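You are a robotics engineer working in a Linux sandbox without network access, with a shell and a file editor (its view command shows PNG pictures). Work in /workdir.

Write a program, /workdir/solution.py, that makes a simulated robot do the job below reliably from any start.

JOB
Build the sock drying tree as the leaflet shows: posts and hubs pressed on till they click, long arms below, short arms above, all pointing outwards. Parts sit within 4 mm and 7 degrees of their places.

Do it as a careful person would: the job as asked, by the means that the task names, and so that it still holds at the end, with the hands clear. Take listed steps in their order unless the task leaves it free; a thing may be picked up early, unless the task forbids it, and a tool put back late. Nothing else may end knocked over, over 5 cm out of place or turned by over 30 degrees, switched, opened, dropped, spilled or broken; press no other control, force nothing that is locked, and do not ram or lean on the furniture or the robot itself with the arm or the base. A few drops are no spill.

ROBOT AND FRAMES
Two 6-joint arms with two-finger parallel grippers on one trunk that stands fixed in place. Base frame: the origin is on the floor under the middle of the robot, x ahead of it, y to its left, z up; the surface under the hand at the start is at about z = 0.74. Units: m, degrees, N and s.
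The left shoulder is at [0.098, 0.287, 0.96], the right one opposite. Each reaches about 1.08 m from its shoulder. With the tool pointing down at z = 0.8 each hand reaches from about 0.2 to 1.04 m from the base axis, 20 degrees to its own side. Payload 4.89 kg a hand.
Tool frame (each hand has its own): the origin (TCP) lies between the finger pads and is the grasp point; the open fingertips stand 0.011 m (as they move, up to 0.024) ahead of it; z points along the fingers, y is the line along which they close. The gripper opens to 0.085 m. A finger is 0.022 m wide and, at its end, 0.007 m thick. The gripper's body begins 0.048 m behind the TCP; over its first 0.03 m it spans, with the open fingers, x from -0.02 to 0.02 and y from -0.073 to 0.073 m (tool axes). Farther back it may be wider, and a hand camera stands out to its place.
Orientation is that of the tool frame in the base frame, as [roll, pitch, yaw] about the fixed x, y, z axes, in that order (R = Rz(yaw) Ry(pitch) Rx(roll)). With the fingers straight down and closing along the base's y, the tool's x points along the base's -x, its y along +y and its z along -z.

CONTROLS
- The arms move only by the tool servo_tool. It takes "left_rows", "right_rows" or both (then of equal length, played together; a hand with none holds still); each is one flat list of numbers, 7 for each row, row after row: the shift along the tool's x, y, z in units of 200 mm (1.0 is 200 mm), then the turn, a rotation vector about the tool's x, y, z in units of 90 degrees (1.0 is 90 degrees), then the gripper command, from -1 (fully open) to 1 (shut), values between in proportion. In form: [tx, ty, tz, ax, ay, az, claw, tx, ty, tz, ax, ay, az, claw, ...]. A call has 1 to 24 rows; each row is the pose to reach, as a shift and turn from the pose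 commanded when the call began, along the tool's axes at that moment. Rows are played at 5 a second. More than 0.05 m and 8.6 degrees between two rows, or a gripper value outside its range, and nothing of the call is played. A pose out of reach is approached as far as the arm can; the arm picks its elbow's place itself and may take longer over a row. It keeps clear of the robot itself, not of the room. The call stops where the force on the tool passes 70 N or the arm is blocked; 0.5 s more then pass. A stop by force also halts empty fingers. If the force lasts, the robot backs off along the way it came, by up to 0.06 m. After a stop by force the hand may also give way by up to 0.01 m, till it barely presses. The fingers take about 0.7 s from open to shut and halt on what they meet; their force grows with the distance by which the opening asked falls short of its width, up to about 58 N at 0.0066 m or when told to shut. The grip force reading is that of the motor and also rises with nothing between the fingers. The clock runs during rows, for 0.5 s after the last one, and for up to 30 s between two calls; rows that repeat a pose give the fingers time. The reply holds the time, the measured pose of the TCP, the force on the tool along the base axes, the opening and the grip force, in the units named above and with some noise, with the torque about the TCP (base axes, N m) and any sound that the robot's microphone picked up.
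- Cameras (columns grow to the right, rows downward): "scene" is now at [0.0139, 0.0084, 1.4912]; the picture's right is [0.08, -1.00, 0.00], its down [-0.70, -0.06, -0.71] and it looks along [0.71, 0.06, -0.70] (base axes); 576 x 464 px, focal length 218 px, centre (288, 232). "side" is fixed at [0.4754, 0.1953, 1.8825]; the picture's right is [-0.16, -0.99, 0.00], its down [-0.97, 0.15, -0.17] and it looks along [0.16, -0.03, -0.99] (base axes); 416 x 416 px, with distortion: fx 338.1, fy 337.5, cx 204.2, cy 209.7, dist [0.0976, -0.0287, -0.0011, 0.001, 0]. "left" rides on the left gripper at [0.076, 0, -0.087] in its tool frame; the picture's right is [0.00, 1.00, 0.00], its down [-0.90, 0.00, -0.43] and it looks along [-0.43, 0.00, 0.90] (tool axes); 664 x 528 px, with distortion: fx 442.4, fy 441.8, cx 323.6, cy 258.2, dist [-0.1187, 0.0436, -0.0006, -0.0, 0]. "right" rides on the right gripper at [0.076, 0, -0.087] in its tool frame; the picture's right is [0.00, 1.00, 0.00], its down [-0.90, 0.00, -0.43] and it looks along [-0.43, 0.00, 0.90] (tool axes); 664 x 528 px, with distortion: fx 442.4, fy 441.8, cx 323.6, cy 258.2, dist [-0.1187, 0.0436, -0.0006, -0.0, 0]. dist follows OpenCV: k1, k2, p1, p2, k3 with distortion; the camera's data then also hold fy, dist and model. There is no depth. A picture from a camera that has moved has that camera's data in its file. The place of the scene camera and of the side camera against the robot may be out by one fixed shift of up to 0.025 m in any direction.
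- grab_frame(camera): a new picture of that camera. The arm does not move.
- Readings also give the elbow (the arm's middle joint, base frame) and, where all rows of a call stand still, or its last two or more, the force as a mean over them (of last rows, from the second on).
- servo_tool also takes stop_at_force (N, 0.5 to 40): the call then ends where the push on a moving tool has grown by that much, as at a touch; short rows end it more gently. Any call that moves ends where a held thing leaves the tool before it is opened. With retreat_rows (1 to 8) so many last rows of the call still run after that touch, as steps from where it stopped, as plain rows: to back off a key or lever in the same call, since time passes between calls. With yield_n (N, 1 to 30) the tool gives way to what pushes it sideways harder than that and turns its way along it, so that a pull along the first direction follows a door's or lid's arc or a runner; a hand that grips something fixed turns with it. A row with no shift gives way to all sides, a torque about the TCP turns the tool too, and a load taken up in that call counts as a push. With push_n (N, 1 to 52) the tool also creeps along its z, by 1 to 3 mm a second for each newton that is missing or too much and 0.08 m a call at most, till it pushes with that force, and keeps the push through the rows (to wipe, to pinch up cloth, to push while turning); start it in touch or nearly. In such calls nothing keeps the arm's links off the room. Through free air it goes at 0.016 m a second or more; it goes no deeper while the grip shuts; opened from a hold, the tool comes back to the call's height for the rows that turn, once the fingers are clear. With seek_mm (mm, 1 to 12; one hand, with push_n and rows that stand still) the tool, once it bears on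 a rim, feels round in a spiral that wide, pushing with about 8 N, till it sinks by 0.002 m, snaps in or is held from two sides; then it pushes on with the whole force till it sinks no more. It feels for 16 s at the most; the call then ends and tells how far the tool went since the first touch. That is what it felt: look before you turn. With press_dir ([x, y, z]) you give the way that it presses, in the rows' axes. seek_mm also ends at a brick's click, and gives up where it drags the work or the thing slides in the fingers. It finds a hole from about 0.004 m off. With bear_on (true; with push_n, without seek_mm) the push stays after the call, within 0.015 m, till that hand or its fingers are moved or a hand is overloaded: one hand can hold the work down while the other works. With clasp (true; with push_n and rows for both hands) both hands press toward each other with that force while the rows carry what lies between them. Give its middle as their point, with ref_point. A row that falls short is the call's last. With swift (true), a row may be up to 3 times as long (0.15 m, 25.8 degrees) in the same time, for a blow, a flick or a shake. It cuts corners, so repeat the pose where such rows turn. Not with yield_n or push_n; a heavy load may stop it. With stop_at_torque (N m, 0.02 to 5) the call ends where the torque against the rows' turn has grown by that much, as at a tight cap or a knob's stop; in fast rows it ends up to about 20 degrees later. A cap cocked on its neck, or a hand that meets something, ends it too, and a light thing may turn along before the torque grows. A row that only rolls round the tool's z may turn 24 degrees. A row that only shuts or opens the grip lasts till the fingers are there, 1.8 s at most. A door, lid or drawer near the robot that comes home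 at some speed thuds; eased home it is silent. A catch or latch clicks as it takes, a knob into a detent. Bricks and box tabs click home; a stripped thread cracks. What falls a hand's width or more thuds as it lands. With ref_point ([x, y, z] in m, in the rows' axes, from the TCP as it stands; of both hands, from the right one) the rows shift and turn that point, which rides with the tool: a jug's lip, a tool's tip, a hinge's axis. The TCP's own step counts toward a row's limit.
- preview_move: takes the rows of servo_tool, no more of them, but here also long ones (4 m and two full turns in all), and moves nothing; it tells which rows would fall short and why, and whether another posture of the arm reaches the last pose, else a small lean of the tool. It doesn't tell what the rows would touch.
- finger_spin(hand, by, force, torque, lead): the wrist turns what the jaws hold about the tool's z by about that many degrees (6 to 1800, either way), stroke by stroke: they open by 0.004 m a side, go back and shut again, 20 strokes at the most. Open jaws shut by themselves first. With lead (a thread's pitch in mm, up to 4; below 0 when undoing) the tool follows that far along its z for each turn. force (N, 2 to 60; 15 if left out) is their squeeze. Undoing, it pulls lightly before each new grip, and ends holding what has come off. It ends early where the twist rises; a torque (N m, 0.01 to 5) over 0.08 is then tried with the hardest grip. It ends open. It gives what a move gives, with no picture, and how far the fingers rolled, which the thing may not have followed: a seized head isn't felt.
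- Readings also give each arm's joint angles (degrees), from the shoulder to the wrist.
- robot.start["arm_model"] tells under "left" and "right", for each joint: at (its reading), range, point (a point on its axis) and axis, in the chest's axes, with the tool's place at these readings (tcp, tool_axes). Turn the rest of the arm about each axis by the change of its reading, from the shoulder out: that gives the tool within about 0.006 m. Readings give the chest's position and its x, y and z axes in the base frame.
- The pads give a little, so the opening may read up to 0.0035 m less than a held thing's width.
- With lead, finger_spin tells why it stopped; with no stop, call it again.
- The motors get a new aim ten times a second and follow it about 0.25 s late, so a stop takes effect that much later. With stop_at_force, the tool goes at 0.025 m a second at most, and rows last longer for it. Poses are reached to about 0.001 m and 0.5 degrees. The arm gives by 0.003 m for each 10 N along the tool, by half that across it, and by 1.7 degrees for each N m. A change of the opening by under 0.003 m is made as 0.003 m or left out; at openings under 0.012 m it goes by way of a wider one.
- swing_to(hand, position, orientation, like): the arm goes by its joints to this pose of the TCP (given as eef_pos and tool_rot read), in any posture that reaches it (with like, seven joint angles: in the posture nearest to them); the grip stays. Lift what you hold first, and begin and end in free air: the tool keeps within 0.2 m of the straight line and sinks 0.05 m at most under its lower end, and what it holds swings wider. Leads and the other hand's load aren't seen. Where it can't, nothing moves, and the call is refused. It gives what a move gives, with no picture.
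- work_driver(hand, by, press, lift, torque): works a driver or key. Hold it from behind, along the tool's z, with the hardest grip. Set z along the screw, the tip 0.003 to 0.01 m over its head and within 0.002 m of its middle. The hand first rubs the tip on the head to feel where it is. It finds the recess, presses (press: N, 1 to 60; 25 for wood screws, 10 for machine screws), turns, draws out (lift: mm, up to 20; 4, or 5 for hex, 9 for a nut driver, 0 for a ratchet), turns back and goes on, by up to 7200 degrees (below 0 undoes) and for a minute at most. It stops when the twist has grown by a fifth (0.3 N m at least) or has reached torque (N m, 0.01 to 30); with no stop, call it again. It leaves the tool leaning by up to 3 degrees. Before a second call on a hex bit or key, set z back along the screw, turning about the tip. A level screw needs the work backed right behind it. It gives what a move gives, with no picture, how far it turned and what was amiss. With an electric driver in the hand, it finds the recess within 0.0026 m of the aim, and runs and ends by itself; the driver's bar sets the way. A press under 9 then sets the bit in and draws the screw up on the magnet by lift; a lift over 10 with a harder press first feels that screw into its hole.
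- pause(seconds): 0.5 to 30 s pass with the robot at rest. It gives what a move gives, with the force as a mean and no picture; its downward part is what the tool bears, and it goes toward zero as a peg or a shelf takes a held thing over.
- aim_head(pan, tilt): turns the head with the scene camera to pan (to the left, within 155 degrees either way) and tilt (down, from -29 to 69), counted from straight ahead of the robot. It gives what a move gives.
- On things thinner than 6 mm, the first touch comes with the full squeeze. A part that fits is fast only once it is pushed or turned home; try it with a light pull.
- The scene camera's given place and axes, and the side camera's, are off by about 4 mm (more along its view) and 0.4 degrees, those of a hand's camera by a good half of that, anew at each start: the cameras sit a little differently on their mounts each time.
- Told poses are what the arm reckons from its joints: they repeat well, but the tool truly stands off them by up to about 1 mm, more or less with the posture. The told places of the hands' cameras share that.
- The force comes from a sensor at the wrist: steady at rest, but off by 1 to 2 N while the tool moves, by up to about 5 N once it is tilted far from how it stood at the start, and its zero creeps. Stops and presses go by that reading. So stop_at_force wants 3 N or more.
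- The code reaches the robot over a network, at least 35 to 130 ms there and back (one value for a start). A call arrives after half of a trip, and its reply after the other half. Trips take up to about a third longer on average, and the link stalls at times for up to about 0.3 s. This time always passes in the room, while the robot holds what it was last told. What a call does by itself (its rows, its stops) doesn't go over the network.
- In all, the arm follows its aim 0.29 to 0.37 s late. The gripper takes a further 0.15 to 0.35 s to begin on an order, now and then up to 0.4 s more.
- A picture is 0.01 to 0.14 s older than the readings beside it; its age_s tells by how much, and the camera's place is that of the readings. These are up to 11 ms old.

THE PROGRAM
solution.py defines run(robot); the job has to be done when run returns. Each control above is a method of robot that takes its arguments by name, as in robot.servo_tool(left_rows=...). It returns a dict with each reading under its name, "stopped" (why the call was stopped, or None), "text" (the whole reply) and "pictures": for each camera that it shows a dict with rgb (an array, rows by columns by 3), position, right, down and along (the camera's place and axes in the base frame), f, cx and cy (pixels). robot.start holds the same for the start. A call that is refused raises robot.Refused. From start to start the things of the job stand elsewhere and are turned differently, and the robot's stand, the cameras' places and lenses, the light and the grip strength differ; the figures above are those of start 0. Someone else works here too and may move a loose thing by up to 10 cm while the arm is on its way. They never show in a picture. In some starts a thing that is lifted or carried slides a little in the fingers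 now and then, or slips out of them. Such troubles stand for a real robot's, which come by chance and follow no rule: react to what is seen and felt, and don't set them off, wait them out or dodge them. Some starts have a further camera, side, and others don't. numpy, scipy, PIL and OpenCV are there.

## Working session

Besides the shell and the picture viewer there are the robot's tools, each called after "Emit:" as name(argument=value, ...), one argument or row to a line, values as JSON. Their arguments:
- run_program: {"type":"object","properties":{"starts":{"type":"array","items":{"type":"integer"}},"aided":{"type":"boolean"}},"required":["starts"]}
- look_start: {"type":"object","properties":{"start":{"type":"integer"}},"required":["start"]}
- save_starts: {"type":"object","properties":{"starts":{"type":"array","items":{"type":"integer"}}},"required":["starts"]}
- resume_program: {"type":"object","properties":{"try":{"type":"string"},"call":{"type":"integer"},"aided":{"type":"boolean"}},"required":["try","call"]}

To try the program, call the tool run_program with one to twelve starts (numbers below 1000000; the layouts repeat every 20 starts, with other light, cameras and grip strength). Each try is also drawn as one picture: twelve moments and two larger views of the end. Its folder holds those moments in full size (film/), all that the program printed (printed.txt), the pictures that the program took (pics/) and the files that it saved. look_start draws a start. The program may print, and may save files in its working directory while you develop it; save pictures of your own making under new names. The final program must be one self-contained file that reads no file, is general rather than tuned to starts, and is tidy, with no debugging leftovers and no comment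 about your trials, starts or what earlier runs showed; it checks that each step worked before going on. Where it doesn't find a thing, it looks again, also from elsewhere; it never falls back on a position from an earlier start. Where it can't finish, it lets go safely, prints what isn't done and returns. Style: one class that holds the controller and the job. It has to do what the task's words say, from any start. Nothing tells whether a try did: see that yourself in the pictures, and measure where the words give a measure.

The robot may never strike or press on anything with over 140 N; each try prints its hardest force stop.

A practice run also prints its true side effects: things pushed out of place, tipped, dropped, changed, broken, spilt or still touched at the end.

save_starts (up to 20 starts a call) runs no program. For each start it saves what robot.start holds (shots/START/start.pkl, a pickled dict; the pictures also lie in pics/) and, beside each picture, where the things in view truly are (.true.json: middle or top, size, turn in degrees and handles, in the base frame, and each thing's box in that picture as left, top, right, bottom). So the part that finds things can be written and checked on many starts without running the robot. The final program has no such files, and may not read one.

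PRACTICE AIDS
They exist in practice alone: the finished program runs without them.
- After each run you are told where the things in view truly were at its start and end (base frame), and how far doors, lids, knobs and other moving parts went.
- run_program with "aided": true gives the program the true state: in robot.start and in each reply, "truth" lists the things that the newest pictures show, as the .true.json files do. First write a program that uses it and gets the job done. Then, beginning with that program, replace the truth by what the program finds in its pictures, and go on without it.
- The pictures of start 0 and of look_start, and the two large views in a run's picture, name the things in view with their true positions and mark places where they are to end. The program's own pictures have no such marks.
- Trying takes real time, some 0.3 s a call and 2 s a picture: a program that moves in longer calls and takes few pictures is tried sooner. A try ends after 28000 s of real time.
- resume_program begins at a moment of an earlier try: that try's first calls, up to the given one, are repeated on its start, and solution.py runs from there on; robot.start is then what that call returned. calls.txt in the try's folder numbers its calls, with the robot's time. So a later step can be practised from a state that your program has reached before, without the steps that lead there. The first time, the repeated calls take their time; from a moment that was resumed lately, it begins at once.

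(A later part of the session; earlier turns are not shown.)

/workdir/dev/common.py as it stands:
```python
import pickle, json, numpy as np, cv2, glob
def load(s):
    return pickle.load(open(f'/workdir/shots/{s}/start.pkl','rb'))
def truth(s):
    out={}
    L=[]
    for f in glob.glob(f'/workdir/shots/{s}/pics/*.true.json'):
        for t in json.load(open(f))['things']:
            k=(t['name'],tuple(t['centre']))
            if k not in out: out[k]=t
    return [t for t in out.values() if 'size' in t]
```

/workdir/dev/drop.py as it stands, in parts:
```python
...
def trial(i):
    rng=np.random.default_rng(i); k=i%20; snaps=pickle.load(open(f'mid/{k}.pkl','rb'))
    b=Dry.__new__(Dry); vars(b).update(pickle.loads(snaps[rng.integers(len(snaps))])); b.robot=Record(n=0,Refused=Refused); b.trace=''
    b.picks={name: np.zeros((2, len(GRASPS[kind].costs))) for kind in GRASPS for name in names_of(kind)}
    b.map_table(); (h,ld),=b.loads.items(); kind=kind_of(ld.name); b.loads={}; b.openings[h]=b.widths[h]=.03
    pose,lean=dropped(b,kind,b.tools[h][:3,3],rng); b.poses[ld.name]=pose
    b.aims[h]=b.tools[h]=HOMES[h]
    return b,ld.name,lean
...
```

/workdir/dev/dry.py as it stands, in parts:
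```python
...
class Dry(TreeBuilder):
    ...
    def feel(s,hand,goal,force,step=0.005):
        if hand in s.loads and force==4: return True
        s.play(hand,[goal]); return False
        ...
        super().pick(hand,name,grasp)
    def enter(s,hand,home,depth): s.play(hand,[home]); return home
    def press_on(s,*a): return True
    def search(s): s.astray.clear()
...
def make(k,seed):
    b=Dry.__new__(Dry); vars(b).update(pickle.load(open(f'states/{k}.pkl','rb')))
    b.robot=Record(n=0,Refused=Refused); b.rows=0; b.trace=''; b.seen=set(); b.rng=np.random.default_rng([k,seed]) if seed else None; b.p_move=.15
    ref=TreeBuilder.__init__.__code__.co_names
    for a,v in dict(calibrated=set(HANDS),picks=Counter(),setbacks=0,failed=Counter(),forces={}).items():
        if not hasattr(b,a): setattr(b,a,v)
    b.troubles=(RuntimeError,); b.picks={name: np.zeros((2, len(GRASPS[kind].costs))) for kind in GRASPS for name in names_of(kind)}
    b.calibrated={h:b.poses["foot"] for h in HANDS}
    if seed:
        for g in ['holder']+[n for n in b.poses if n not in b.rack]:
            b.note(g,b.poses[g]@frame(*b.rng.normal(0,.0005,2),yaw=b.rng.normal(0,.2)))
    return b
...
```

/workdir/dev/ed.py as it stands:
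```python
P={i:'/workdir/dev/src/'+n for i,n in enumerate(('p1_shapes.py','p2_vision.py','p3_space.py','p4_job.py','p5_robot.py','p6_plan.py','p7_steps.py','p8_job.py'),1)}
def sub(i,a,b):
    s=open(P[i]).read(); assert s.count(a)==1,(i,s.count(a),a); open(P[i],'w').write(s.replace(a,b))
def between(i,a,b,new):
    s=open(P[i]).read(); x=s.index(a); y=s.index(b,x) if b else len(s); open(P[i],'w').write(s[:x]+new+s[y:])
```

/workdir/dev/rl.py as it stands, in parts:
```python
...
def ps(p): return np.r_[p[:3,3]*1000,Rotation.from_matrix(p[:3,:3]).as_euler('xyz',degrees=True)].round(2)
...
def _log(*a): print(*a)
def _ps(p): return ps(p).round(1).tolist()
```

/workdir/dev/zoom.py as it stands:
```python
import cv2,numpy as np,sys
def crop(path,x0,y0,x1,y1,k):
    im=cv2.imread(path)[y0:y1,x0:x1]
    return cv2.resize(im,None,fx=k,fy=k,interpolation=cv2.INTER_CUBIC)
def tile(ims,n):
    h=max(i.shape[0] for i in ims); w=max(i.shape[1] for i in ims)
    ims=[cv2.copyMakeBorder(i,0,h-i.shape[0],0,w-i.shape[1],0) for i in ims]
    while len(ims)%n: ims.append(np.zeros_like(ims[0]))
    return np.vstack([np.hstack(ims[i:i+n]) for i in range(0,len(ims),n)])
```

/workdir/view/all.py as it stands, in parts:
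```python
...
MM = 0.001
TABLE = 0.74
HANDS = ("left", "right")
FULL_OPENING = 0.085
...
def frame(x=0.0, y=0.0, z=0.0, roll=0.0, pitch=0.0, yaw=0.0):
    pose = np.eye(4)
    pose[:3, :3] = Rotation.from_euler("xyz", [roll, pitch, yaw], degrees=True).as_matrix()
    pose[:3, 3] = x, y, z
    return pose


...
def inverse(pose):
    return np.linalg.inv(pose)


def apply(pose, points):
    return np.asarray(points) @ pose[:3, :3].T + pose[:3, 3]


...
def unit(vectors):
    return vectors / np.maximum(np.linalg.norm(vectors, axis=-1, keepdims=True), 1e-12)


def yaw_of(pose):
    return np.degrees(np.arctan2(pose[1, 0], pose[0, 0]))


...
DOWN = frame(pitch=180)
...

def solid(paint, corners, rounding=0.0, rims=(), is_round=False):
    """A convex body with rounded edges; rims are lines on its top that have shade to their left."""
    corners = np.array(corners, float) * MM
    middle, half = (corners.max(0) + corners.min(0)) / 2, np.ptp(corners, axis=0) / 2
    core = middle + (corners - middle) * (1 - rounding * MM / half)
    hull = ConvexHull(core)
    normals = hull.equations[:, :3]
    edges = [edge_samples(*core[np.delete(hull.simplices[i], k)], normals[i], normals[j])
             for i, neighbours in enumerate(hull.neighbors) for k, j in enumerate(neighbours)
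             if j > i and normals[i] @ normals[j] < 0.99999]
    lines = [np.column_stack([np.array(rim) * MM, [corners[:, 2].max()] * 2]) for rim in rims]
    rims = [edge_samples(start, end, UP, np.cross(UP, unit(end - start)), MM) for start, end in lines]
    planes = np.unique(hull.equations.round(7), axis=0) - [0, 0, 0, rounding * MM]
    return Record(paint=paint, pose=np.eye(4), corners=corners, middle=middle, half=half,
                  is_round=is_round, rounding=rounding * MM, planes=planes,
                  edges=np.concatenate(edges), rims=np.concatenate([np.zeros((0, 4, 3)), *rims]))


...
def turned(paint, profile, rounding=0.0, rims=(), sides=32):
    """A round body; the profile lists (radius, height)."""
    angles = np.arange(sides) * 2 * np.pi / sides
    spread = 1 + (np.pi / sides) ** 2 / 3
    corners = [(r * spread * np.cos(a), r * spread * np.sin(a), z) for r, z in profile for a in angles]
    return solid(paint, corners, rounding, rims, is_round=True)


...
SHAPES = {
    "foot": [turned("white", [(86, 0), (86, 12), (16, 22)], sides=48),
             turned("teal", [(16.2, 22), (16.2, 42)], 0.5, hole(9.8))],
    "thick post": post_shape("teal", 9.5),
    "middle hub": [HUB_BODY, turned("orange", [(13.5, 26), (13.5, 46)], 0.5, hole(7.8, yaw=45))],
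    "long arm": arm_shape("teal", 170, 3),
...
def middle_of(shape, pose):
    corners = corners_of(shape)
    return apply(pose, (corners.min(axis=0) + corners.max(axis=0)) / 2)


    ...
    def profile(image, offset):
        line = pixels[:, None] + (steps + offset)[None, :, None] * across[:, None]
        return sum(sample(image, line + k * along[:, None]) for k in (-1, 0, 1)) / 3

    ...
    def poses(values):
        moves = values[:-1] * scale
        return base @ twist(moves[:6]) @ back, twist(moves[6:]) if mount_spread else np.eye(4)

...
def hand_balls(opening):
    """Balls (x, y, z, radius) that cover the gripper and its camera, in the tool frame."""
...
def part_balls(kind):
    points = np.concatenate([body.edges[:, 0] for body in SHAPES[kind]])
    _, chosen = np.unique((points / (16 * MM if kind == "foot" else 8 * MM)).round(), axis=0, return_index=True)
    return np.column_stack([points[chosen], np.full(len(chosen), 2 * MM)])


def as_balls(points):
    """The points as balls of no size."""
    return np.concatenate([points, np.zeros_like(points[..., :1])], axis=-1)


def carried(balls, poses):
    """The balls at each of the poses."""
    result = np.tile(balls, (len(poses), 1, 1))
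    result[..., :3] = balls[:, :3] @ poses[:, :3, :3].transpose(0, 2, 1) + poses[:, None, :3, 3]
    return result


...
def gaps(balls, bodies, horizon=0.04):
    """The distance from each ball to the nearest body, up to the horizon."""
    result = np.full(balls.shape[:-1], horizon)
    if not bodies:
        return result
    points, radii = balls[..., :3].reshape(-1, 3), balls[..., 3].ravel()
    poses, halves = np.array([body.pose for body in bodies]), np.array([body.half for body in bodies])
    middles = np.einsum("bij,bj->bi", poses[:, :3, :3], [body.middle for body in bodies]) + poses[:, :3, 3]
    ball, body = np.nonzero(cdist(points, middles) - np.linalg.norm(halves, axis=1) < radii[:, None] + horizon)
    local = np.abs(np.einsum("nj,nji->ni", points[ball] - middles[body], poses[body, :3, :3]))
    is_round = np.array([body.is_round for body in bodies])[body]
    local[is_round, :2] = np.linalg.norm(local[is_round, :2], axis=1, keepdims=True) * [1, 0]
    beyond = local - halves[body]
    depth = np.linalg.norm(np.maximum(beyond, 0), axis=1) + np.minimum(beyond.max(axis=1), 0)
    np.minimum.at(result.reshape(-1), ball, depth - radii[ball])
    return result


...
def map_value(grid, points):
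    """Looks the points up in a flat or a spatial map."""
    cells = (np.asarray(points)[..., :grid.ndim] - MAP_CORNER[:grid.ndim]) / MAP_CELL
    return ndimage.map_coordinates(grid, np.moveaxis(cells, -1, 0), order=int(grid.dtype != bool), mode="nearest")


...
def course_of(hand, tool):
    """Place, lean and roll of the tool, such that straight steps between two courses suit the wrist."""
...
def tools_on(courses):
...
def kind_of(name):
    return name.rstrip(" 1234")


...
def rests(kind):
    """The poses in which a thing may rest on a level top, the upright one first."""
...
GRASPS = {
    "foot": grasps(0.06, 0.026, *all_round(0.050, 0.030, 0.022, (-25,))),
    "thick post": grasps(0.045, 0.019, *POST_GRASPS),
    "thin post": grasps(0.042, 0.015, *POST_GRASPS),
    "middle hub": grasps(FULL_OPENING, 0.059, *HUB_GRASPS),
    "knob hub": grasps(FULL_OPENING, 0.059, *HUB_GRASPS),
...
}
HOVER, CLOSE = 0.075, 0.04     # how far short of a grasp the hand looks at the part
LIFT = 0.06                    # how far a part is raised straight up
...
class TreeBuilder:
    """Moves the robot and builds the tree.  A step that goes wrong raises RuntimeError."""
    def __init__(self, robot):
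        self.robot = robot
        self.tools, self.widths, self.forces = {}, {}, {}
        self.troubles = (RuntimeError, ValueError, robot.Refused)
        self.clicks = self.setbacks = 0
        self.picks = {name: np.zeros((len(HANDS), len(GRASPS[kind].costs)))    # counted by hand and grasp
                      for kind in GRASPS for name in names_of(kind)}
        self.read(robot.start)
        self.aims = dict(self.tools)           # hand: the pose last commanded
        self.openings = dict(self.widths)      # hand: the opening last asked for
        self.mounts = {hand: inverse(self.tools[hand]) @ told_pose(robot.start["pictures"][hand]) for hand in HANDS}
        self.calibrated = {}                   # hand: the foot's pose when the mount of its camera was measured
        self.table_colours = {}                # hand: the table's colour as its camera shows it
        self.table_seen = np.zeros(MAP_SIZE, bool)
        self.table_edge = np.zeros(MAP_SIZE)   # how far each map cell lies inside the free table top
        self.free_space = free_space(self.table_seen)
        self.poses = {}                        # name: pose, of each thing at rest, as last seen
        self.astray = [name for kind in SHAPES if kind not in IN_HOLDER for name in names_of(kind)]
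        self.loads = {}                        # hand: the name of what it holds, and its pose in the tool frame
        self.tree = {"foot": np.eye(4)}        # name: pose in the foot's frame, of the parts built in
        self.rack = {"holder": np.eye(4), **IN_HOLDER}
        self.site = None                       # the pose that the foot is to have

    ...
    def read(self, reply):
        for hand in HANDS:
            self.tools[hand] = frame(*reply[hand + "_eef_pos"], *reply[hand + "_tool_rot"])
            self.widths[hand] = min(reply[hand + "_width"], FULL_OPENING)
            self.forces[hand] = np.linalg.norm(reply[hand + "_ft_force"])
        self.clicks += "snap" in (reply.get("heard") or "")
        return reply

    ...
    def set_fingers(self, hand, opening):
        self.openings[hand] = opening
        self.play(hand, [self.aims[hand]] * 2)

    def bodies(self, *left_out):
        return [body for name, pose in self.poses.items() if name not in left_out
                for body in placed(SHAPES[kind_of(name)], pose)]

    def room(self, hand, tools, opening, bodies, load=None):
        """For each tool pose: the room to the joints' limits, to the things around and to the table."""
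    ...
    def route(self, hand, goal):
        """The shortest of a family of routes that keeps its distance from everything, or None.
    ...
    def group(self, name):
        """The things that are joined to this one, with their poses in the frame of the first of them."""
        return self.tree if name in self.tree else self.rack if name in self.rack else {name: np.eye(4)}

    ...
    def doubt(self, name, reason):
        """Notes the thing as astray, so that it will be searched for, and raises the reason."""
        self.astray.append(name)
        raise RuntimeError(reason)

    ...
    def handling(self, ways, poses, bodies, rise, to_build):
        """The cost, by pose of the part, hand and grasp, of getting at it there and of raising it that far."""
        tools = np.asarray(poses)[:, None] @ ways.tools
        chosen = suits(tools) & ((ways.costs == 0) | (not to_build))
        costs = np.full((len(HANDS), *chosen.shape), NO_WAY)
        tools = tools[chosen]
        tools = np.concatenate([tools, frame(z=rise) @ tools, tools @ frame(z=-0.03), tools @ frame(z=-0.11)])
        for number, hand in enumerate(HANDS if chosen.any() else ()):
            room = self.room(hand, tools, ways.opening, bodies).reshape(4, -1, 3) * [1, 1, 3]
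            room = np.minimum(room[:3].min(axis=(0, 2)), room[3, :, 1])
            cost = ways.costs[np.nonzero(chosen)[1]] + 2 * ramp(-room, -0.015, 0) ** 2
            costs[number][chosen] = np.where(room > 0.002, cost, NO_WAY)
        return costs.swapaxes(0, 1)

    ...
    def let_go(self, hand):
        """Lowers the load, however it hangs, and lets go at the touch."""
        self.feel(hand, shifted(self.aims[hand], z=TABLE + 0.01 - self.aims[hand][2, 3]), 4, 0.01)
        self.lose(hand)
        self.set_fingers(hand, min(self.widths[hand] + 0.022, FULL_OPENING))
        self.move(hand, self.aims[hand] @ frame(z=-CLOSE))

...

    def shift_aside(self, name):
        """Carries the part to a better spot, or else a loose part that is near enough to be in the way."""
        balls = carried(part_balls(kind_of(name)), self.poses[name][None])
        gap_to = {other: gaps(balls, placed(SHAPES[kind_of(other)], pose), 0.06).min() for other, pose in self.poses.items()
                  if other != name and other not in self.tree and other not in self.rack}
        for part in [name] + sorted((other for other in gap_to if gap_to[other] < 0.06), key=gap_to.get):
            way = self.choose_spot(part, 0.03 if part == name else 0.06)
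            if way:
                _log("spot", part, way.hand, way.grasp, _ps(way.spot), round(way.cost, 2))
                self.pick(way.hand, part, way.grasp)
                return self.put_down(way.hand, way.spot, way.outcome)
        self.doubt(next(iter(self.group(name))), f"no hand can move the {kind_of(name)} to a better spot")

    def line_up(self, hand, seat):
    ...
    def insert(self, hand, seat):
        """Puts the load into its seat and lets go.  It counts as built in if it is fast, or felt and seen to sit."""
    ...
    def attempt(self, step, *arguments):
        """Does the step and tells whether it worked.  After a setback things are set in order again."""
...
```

```bash
cd /workdir/dev; cat > t40.py <<'E'
from drop import *
class Stop(Exception): pass
for i in map(int,sys.argv[1:]):
  b,name,lean=trial(i)
  def travel(hand,*goals):
    try: TreeBuilder.travel(b,hand,*goals)
    except RuntimeError:
        ld=b.loads.get(hand); print(hand,ld and ld.name,ps(b.aims[hand]),b.room(hand,b.aims[hand][None],b.widths[hand],b.bodies(),ld),'foot',ps(b.poses['foot']))
        for g in goals:
            print(ps(g),b.room(hand,g[None],b.widths[hand],b.bodies(),ld))
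        s,e=course_of(hand,b.aims[hand]),course_of(hand,goals[-1])
        for z in max(s[2],e[2])+.035*np.arange(1):
            p=np.vstack([np.linspace(s,[*s[:2],z,*s[3:]],3),np.linspace([*s[:2],z,*s[3:]],[*e[:2],z,*e[3:]],8),np.linspace([*e[:2],z,*e[3:]],e,10)])
            print(z,b.room(hand,tools_on(p),b.widths[hand],b.bodies(),ld).T.round(3))
        raise Stop
  b.travel=travel
  try:
    while name not in b.tree: b.attempt(b.add_part,kind_of(name))
  except Stop: pass
E
python t40.py 45 51
```

```text
right None [ 420. -500. 1120.  180.    0.  180.] [[0.18   0.04   0.3567]] foot [640.  25. 740.   0.   0.  30.]
[ 765.3   -37.43  848.67  175.09  -30.39 -167.15] [[-0.0244  0.04    0.0831]]
[ 747.44  -38.43  818.59  175.09  -30.39 -167.15] [[-0.003   0.0274  0.053 ]]
[ 742.33  -38.72  810.    175.09  -30.39 -167.15] [[0.0029 0.0186 0.0444]]
[ 803.58  -35.29  913.13  175.09  -30.39 -167.15] [[-0.0731  0.04    0.1476]]
1.12 [[ 0.18   0.18   0.18   0.18   0.174  0.174  0.172  0.099  0.021 -0.06  -0.144 -0.144 -0.134 -0.125 -0.116 -0.108 -0.1   -0.092 -0.085 -0.079 -0.073]
 [ 0.04   0.04   0.04   0.04   0.04   0.04   0.04   0.04   0.04   0.04   0.04   0.04   0.04   0.04   0.04   0.04   0.04   0.04   0.04   0.04   0.04 ]
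 [ 0.357  0.357  0.357  0.357  0.356  0.356  0.355  0.355  0.355  0.355  0.354  0.354  0.331  0.308  0.285  0.263  0.24   0.217  0.194  0.171  0.148]]
left None [661.5  -0.  924.  180.    0.    0. ] [[0.0286 0.0223 0.1611]] foot [715.  -0. 740.   0.   0.   0.]
[ 795.54  183.54  838.78 -176.4   -34.95  164.57] [[-0.0217  0.0253  0.0741]]
[ 775.67  186.75  810.15 -176.4   -34.95  164.57] [[0.0025 0.0284 0.0455]]
[ 769.99  187.67  801.97 -176.4   -34.95  164.57] [[0.0093 0.02   0.0373]]
[ 838.13  176.68  900.14 -176.4   -34.95  164.57] [[-0.0759  0.0342  0.1355]]
0.924 [[ 0.029  0.029  0.029  0.029  0.065  0.094  0.062  0.027 -0.008 -0.044 -0.081 -0.081 -0.081 -0.08  -0.08  -0.079 -0.078 -0.078 -0.077 -0.076 -0.076]
 [ 0.022  0.022  0.022  0.022  0.01   0.016  0.024  0.03   0.04   0.04   0.04   0.04   0.04   0.04   0.04   0.04   0.039  0.038  0.037  0.036  0.034]
 [ 0.161  0.161  0.161  0.161  0.16   0.158  0.156  0.155  0.154  0.156  0.159  0.159  0.157  0.154  0.151  0.149  0.146  0.143  0.141  0.138  0.135]]
```

```bash
cd /workdir/dev; python - <<'E'
from ed import *
sub(6,'''            room = np.minimum(room[:3].min(axis=(0, 2)), room[3, :, 1])
''','''            room[-1, :, 0] += 0.03     # that far back the arm may come in from the side
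            room = room.min(axis=(0, 2))
''')
sub(1,'''def solid(paint, corners, rounding=0.0, rims=(), is_round=False):
    """A convex body with rounded edges; rims are lines on its top that have shade to their left."""''','''def solid(paint, corners, rounding=0.0, rims=(), roof=None):
    """A convex body with rounded edges.

    rims are lines on its top that have shade to their left.  A round body has a roof, the last
    stretch of its profile, given as a line's equation in radius and height above the middle.
    """''')
sub(1,'is_round=is_round, rounding=rounding * MM, planes=planes,','is_round=roof is not None, roof=roof or (0, 0, -1), rounding=rounding * MM, planes=planes,')
sub(1,'''    return solid(paint, corners, rounding, rims, is_round=True)''','''    before, top = (np.array(profile[-2:]) - [0, (profile[0][1] + profile[-1][1]) / 2]) * MM
    normal = unit((top - before)[::-1] * [1, -1])
    return solid(paint, corners, rounding, rims, roof=(*normal, -normal @ top))''')
between(3,'    local = np.abs(np.einsum','    np.minimum.at','''    local = np.einsum("nj,nji->ni", points[ball] - middles[body], poses[body, :3, :3])
    is_round, roofs = np.array([body.is_round for body in bodies])[body], np.array([body.roof for body in bodies])[body]
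    local[is_round, :2] = np.linalg.norm(local[is_round, :2], axis=1, keepdims=True) * [1, 0]
    beyond = np.abs(local) - halves[body]
    depth = np.linalg.norm(np.maximum(beyond, 0), axis=1) + np.minimum(beyond.max(axis=1), 0)
    depth = np.maximum(depth, (local[:, ::2] * roofs[:, :2]).sum(axis=1) + roofs[:, 2])
''')
sub(4,'''HOVER, CLOSE =''','''# Tool poses about a point that is to be pinched just inside the pads' lower corner; x leads towards the hand.
PINCHES = [frame(z=0.002, pitch=lean) @ frame(7 * MM * -(lean > 0), 0, 0.02, yaw=roll) @ DOWN
           for lean, roll in (*product((0, 25, 45, 62), (0, 180)), (0, 90), (0, 270))]
DRAG = 0.14                    # how far a part that cannot be picked up is drawn
HOVER, CLOSE =''')
s=open(P[6]).read()
open(P[6],'w').write(s+'''
    def pinches(self, name):
        """Ways to pinch a part anyhow and to draw it over the table to a freer place, the best first."""
        kind, pose, bodies = kind_of(name), self.poses[name], self.bodies(name)
        main, balls = SHAPES[kind][0], carried(part_balls(kind), pose[None])[0]
        opening = min(GRASPS[kind].width + 0.03, FULL_OPENING)
        reach = (main.half - 0.008) * (main.half > 0.03)
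        points = np.unique(apply(pose, main.middle + np.outer(np.linspace(-1, 1, 7), reach)), axis=0)
        ways = []
        for heading in (frame(yaw=yaw) for yaw in range(0, 360, 15)):
            path = np.array([frame(*share * DRAG * heading[:2, 0], 0.004) for share in (0.1, 0.25, 0.5, 0.75, 1)])
            column = carried(balls, np.array([frame(z=height) @ path[-1] for height in (0, 0.1, 0.2)]))
            if gaps(carried(balls, path), bodies).min() < -0.003 or map_value(self.table_edge, column).min() < 0.03:
                continue
            freedom = gaps(column, bodies, 0.08).min()
            for hand in HANDS:
                tools = np.array([frame(*point) @ heading @ pinch for point, pinch in product(points, PINCHES)])
                stages = [(tools @ frame(z=-back), opening, self.bodies()) for back in (0, 0.015, 0.03, 0.07, 0.11)]
                stages += [(step @ tools, GRASPS[kind].width, bodies) for step in path]
                room = np.min([self.room(hand, *stage) + [0, 0, 0.01] for stage in stages], axis=(0, 2))
                ways += [Record(hand=hand, tool=tool, opening=opening, end=path[-1] @ tool, merit=freedom + 10 * min(gap, 0.006))
                         for tool, gap in zip(tools, room) if gap > 0.0005]
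        return sorted(ways, key=lambda way: -way.merit)
''')
sub(7,'''        self.doubt(next(iter(self.group(name))), f"no hand can move the {kind_of(name)} to a better spot")
''','''        self.drag_out(name)
''')
sub(7,'''    def shift_aside(self''','''    def drag_out(self, name):
        """Pinches a part that cannot be picked up, draws it over the table and looks where it has got to."""
        ways = self.pinches(name) if name not in self.rack else []
        way = next((way for way in ways[3 * self.drags:][:12] + ways[:3] if self.route(way.hand, way.tool @ frame(z=-HOVER))), None)
        if way is None:
            self.doubt(next(iter(self.group(name))), f"no hand can get at the {kind_of(name)}")
        self.drags += 1
        _log("drag", name, way.hand, _ps(way.tool), _ps(way.end), round(way.merit, 3), len(ways))
        self.travel(way.hand, way.tool @ frame(z=-HOVER))
        self.set_fingers(way.hand, way.opening)
        self.feel(way.hand, way.tool, 4)
        self.set_fingers(way.hand, 0)
        if self.widths[way.hand] < 0.005:
            self.doubt(name, f"the fingers did not close on the {kind_of(name)}")
        self.loads[way.hand] = Record(name=name, grip=inverse(self.tools[way.hand]) @ self.poses.pop(name))
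        self.feel(way.hand, way.end, 6, 0.007)
        self.let_go(way.hand)
        self.search()

    def shift_aside(self''')
sub(5,'self.clicks = self.setbacks = 0','self.clicks = self.setbacks = self.drags = 0')
E
python - <<'E'
s=open('/workdir/dev/dry.py').read()
s=s.replace("    def enter(","""    def drag_out(s,name):
        s.cur=name; s.trace+='D'; super().drag_out(name); k=kind_of(name); p=s.poses[name]; c=middle_of(SHAPES[k],p)
        if np.linalg.norm((c-s.poses['foot'][:3,3])[:2])>.11:
            ax=p[:3,0] if abs(p[2,0])<.7 else None
            r=min(rests(k),key=lambda r:-r[2,:3]@p[2,:3]) ; s.poses[name]=frame(*c[:2],TABLE,yaw=yaw_of(p)+np.random.default_rng(s.robot.n).uniform(-15,15))@r
    def enter(""")
s=s.replace("if hand in s.loads and force==4: return True","if hand in s.loads and force==4 and step!=.005: return True")
s=s.replace("forces={})","forces={},drags=0)")
open('/workdir/dev/dry.py','w').write(s)
s=open('/workdir/dev/drop.py').read()
s=s.replace("b.trace=''","b.trace=''; b.drags=0")
open('/workdir/dev/drop.py','w').write(s)
E
cat ../view/o1.txt ../view/o2.txt | grep FAILED | cut -d' ' -f1 | tr '\n' ',' > failed.txt; cat failed.txt
python - <<'E'
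import sys; sys.path.insert(0,'/workdir/dev')
from rl import *
print(gaps(as_balls(np.array([[.05,0,.025],[.08,0,.02],[.09,0,.005],[0.02,0,.05],[.03,0,.03]])),SHAPES['foot']))
for p in PINCHES:
    b=carried(hand_balls(.012),p[None])[0]; print(ps(p),(b[:,2]-b[:,3]).min().round(4), apply(inverse(p),[0,0,0]))
E
```

```text
4,10,12,28,34,36,38,40,50,54,56,58,60,62,64,74,76,88,90,92,94,3,7,13,15,17,31,33,41,43,45,51,59,63,67,71,87,89,93,101,109,113,115,127,129,131,[0.0078 0.0071 0.0039 0.0088 0.0099]
[  0.   0.  22. 180.   0. 180.] -0.002 [0.    0.    0.022]
[  0.   0.  22. 180.   0.  -0.] -0.002 [0.    0.    0.022]
[  2.11   0.    23.08 180.   -25.   180.  ] -0.002 [-0.0078  0.      0.0218]
[  2.11   0.    23.08 180.    25.     0.  ] -0.002 [ 0.0078 -0.      0.0218]
[  9.19   0.    21.09 180.   -45.   180.  ] -0.0021 [-0.0084  0.      0.0214]
[  9.19   0.    21.09 180.    45.     0.  ] -0.0021 [ 0.0084 -0.      0.0214]
[ 14.37   0.    17.57 180.   -62.   180.  ] -0.0023 [-0.0088  0.      0.0209]
[ 14.37   0.    17.57 180.    62.    -0.  ] -0.0325 [ 0.0088 -0.      0.0209]
[  0.   0.  22. 180.   0. -90.] -0.002 [0.    0.    0.022]
[  0.   0.  22. 180.   0.  90.] -0.002 [0.    0.    0.022]
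```

```bash
cd /workdir/dev; ls; wc -l src/*; cat failed.txt; cat drop.py; cat build.sh
```

```text
base.py
build.sh
c1.py
common.py
draw.py
drop.py
dry.py
e1.py
e2.py
e3.py
e4.py
e5.py
ed.py
failed.txt
k1.py
lay.py
layouts.txt
m1.py
m2.py
m3.py
m4.py
meas.py
mid
mids.py
paint.pkl
replay.py
rl.py
snap.py
sol_015.py
src
src_bak1
src_bak2
src_bak3
states
sum.sh
t1.py
t10.py
t11.py
t12.py
t13.py
t14.py
t15.py
t16.py
t17.py
t18.py
t19.py
t2.py
t20.py
t21.py
t22.py
t23.py
t24.py
t24.sh
t25.py
t26.py
t27.py
t28.py
t3.py
t30.py
t31.py
t32.py
t33.py
t34.py
t35.py
t36.py
t37.py
t38.py
t39.py
t4.py
t40.py
t5.py
t6.py
t7.py
t8.py
t9.py
vt.py
wrap.py
wrap_patch.py
x_dev.py
x_prec.py
x_survey.py
zoom.py
  216 src/p1_shapes.py
  356 src/p2_vision.py
  151 src/p3_space.py
  163 src/p4_job.py
  391 src/p5_robot.py
  191 src/p6_plan.py
  241 src/p7_steps.py
  111 src/p8_job.py
 1820 total
4,10,12,28,34,36,38,40,50,54,56,58,60,62,64,74,76,88,90,92,94,3,7,13,15,17,31,33,41,43,45,51,59,63,67,71,87,89,93,101,109,113,115,127,129,131,from dry import *
from scipy.optimize import minimize
def dropped(b,kind,frm,rng):
    foot=b.poses['foot']; P=np.concatenate([bd.edges[::2,0] for bd in SHAPES[kind]]); R=rests(kind)
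    com=np.average([bd.middle for bd in SHAPES[kind]],axis=0,weights=[bd.half.prod() for bd in SHAPES[kind]])
    while True:
        t=rng.uniform() if rng.random()<.5 else rng.uniform(.75,1)
        xy=frm[:2]*(1-t)+foot[:2,3]*t+rng.normal(0,.06,2)
        w=np.array({4:[1,3,3,1.5],6:[3,1.5,1.5,1,1,2]}[len(R)] if 'post' not in kind else [0,1,1,0],float)
        pose=frame(*xy,TABLE,yaw=rng.uniform(0,360))@R[rng.choice(len(R),p=w/w.sum())]
        def clear(p):
            q=apply(p,P); r=np.linalg.norm(q[:,:2]-foot[:2,3],axis=1)
            return q[:,2]-TABLE-np.minimum(np.clip((.087-r)*6,0,None),.012+(.086-r)/7).clip(0)
        lean=clear(pose).min()<-1e-4
        if lean:
            c=apply(pose,com); f=lambda v:frame(*c)@frame(z=v[0]*.001,roll=v[1],pitch=v[2])@frame(*-c)@pose
            r=minimize(lambda v:v[0],[25,0,0],constraints=dict(type='ineq',fun=lambda v:clear(f(v))*1000),method='SLSQP',bounds=[(-5,40),(-25,25),(-25,25)])
            pose=f(r.x)
            if clear(pose).min()<-5e-4: continue
        balls=as_balls(apply(pose,P))
        if gaps(balls,b.bodies('foot')+placed(SHAPES['foot'][1:],foot)).min()>0.001 and map_value(b.table_edge,balls).min()>0: return pose,lean
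def trial(i):
    rng=np.random.default_rng(i); k=i%20; snaps=pickle.load(open(f'mid/{k}.pkl','rb'))
    b=Dry.__new__(Dry); vars(b).update(pickle.loads(snaps[rng.integers(len(snaps))])); b.robot=Record(n=0,Refused=Refused); b.trace=''; b.drags=0
    b.picks={name: np.zeros((2, len(GRASPS[kind].costs))) for kind in GRASPS for name in names_of(kind)}
    b.map_table(); (h,ld),=b.loads.items(); kind=kind_of(ld.name); b.loads={}; b.openings[h]=b.widths[h]=.03
    pose,lean=dropped(b,kind,b.tools[h][:3,3],rng); b.poses[ld.name]=pose
    b.aims[h]=b.tools[h]=HOMES[h]
    return b,ld.name,lean
if __name__=='__main__':
  for i in eval(sys.argv[1]):
    b,name,lean=trial(i); kind=kind_of(name); pose=b.poses[name]; LOG.clear(); t=time.time(); n=len(b.tree); b.setbacks=MOST_SETBACKS-6; err=''
    try:
        while name not in b.tree: b.attempt(b.add_part,kind)
    except RuntimeError as e: err='FAILED '+str(e)
    tr=Counter(str(a[2]) for a in LOG if a[0]=='TROUBLE')
    print(i,name,n,'lean' if lean else '',ps(pose).round(0).tolist(),f'r={distance(frame(*middle_of(SHAPES[kind],pose)),b.poses["foot"]):.2f} {time.time()-t:.0f}s',b.trace,err,dict(tr) or '',flush=True)
#!/bin/bash
# build.sh [extra dev files]
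cd /workdir; cat dev/src/p[1-9]*.py "$@" > solution.py; python -m py_compile solution.py
```

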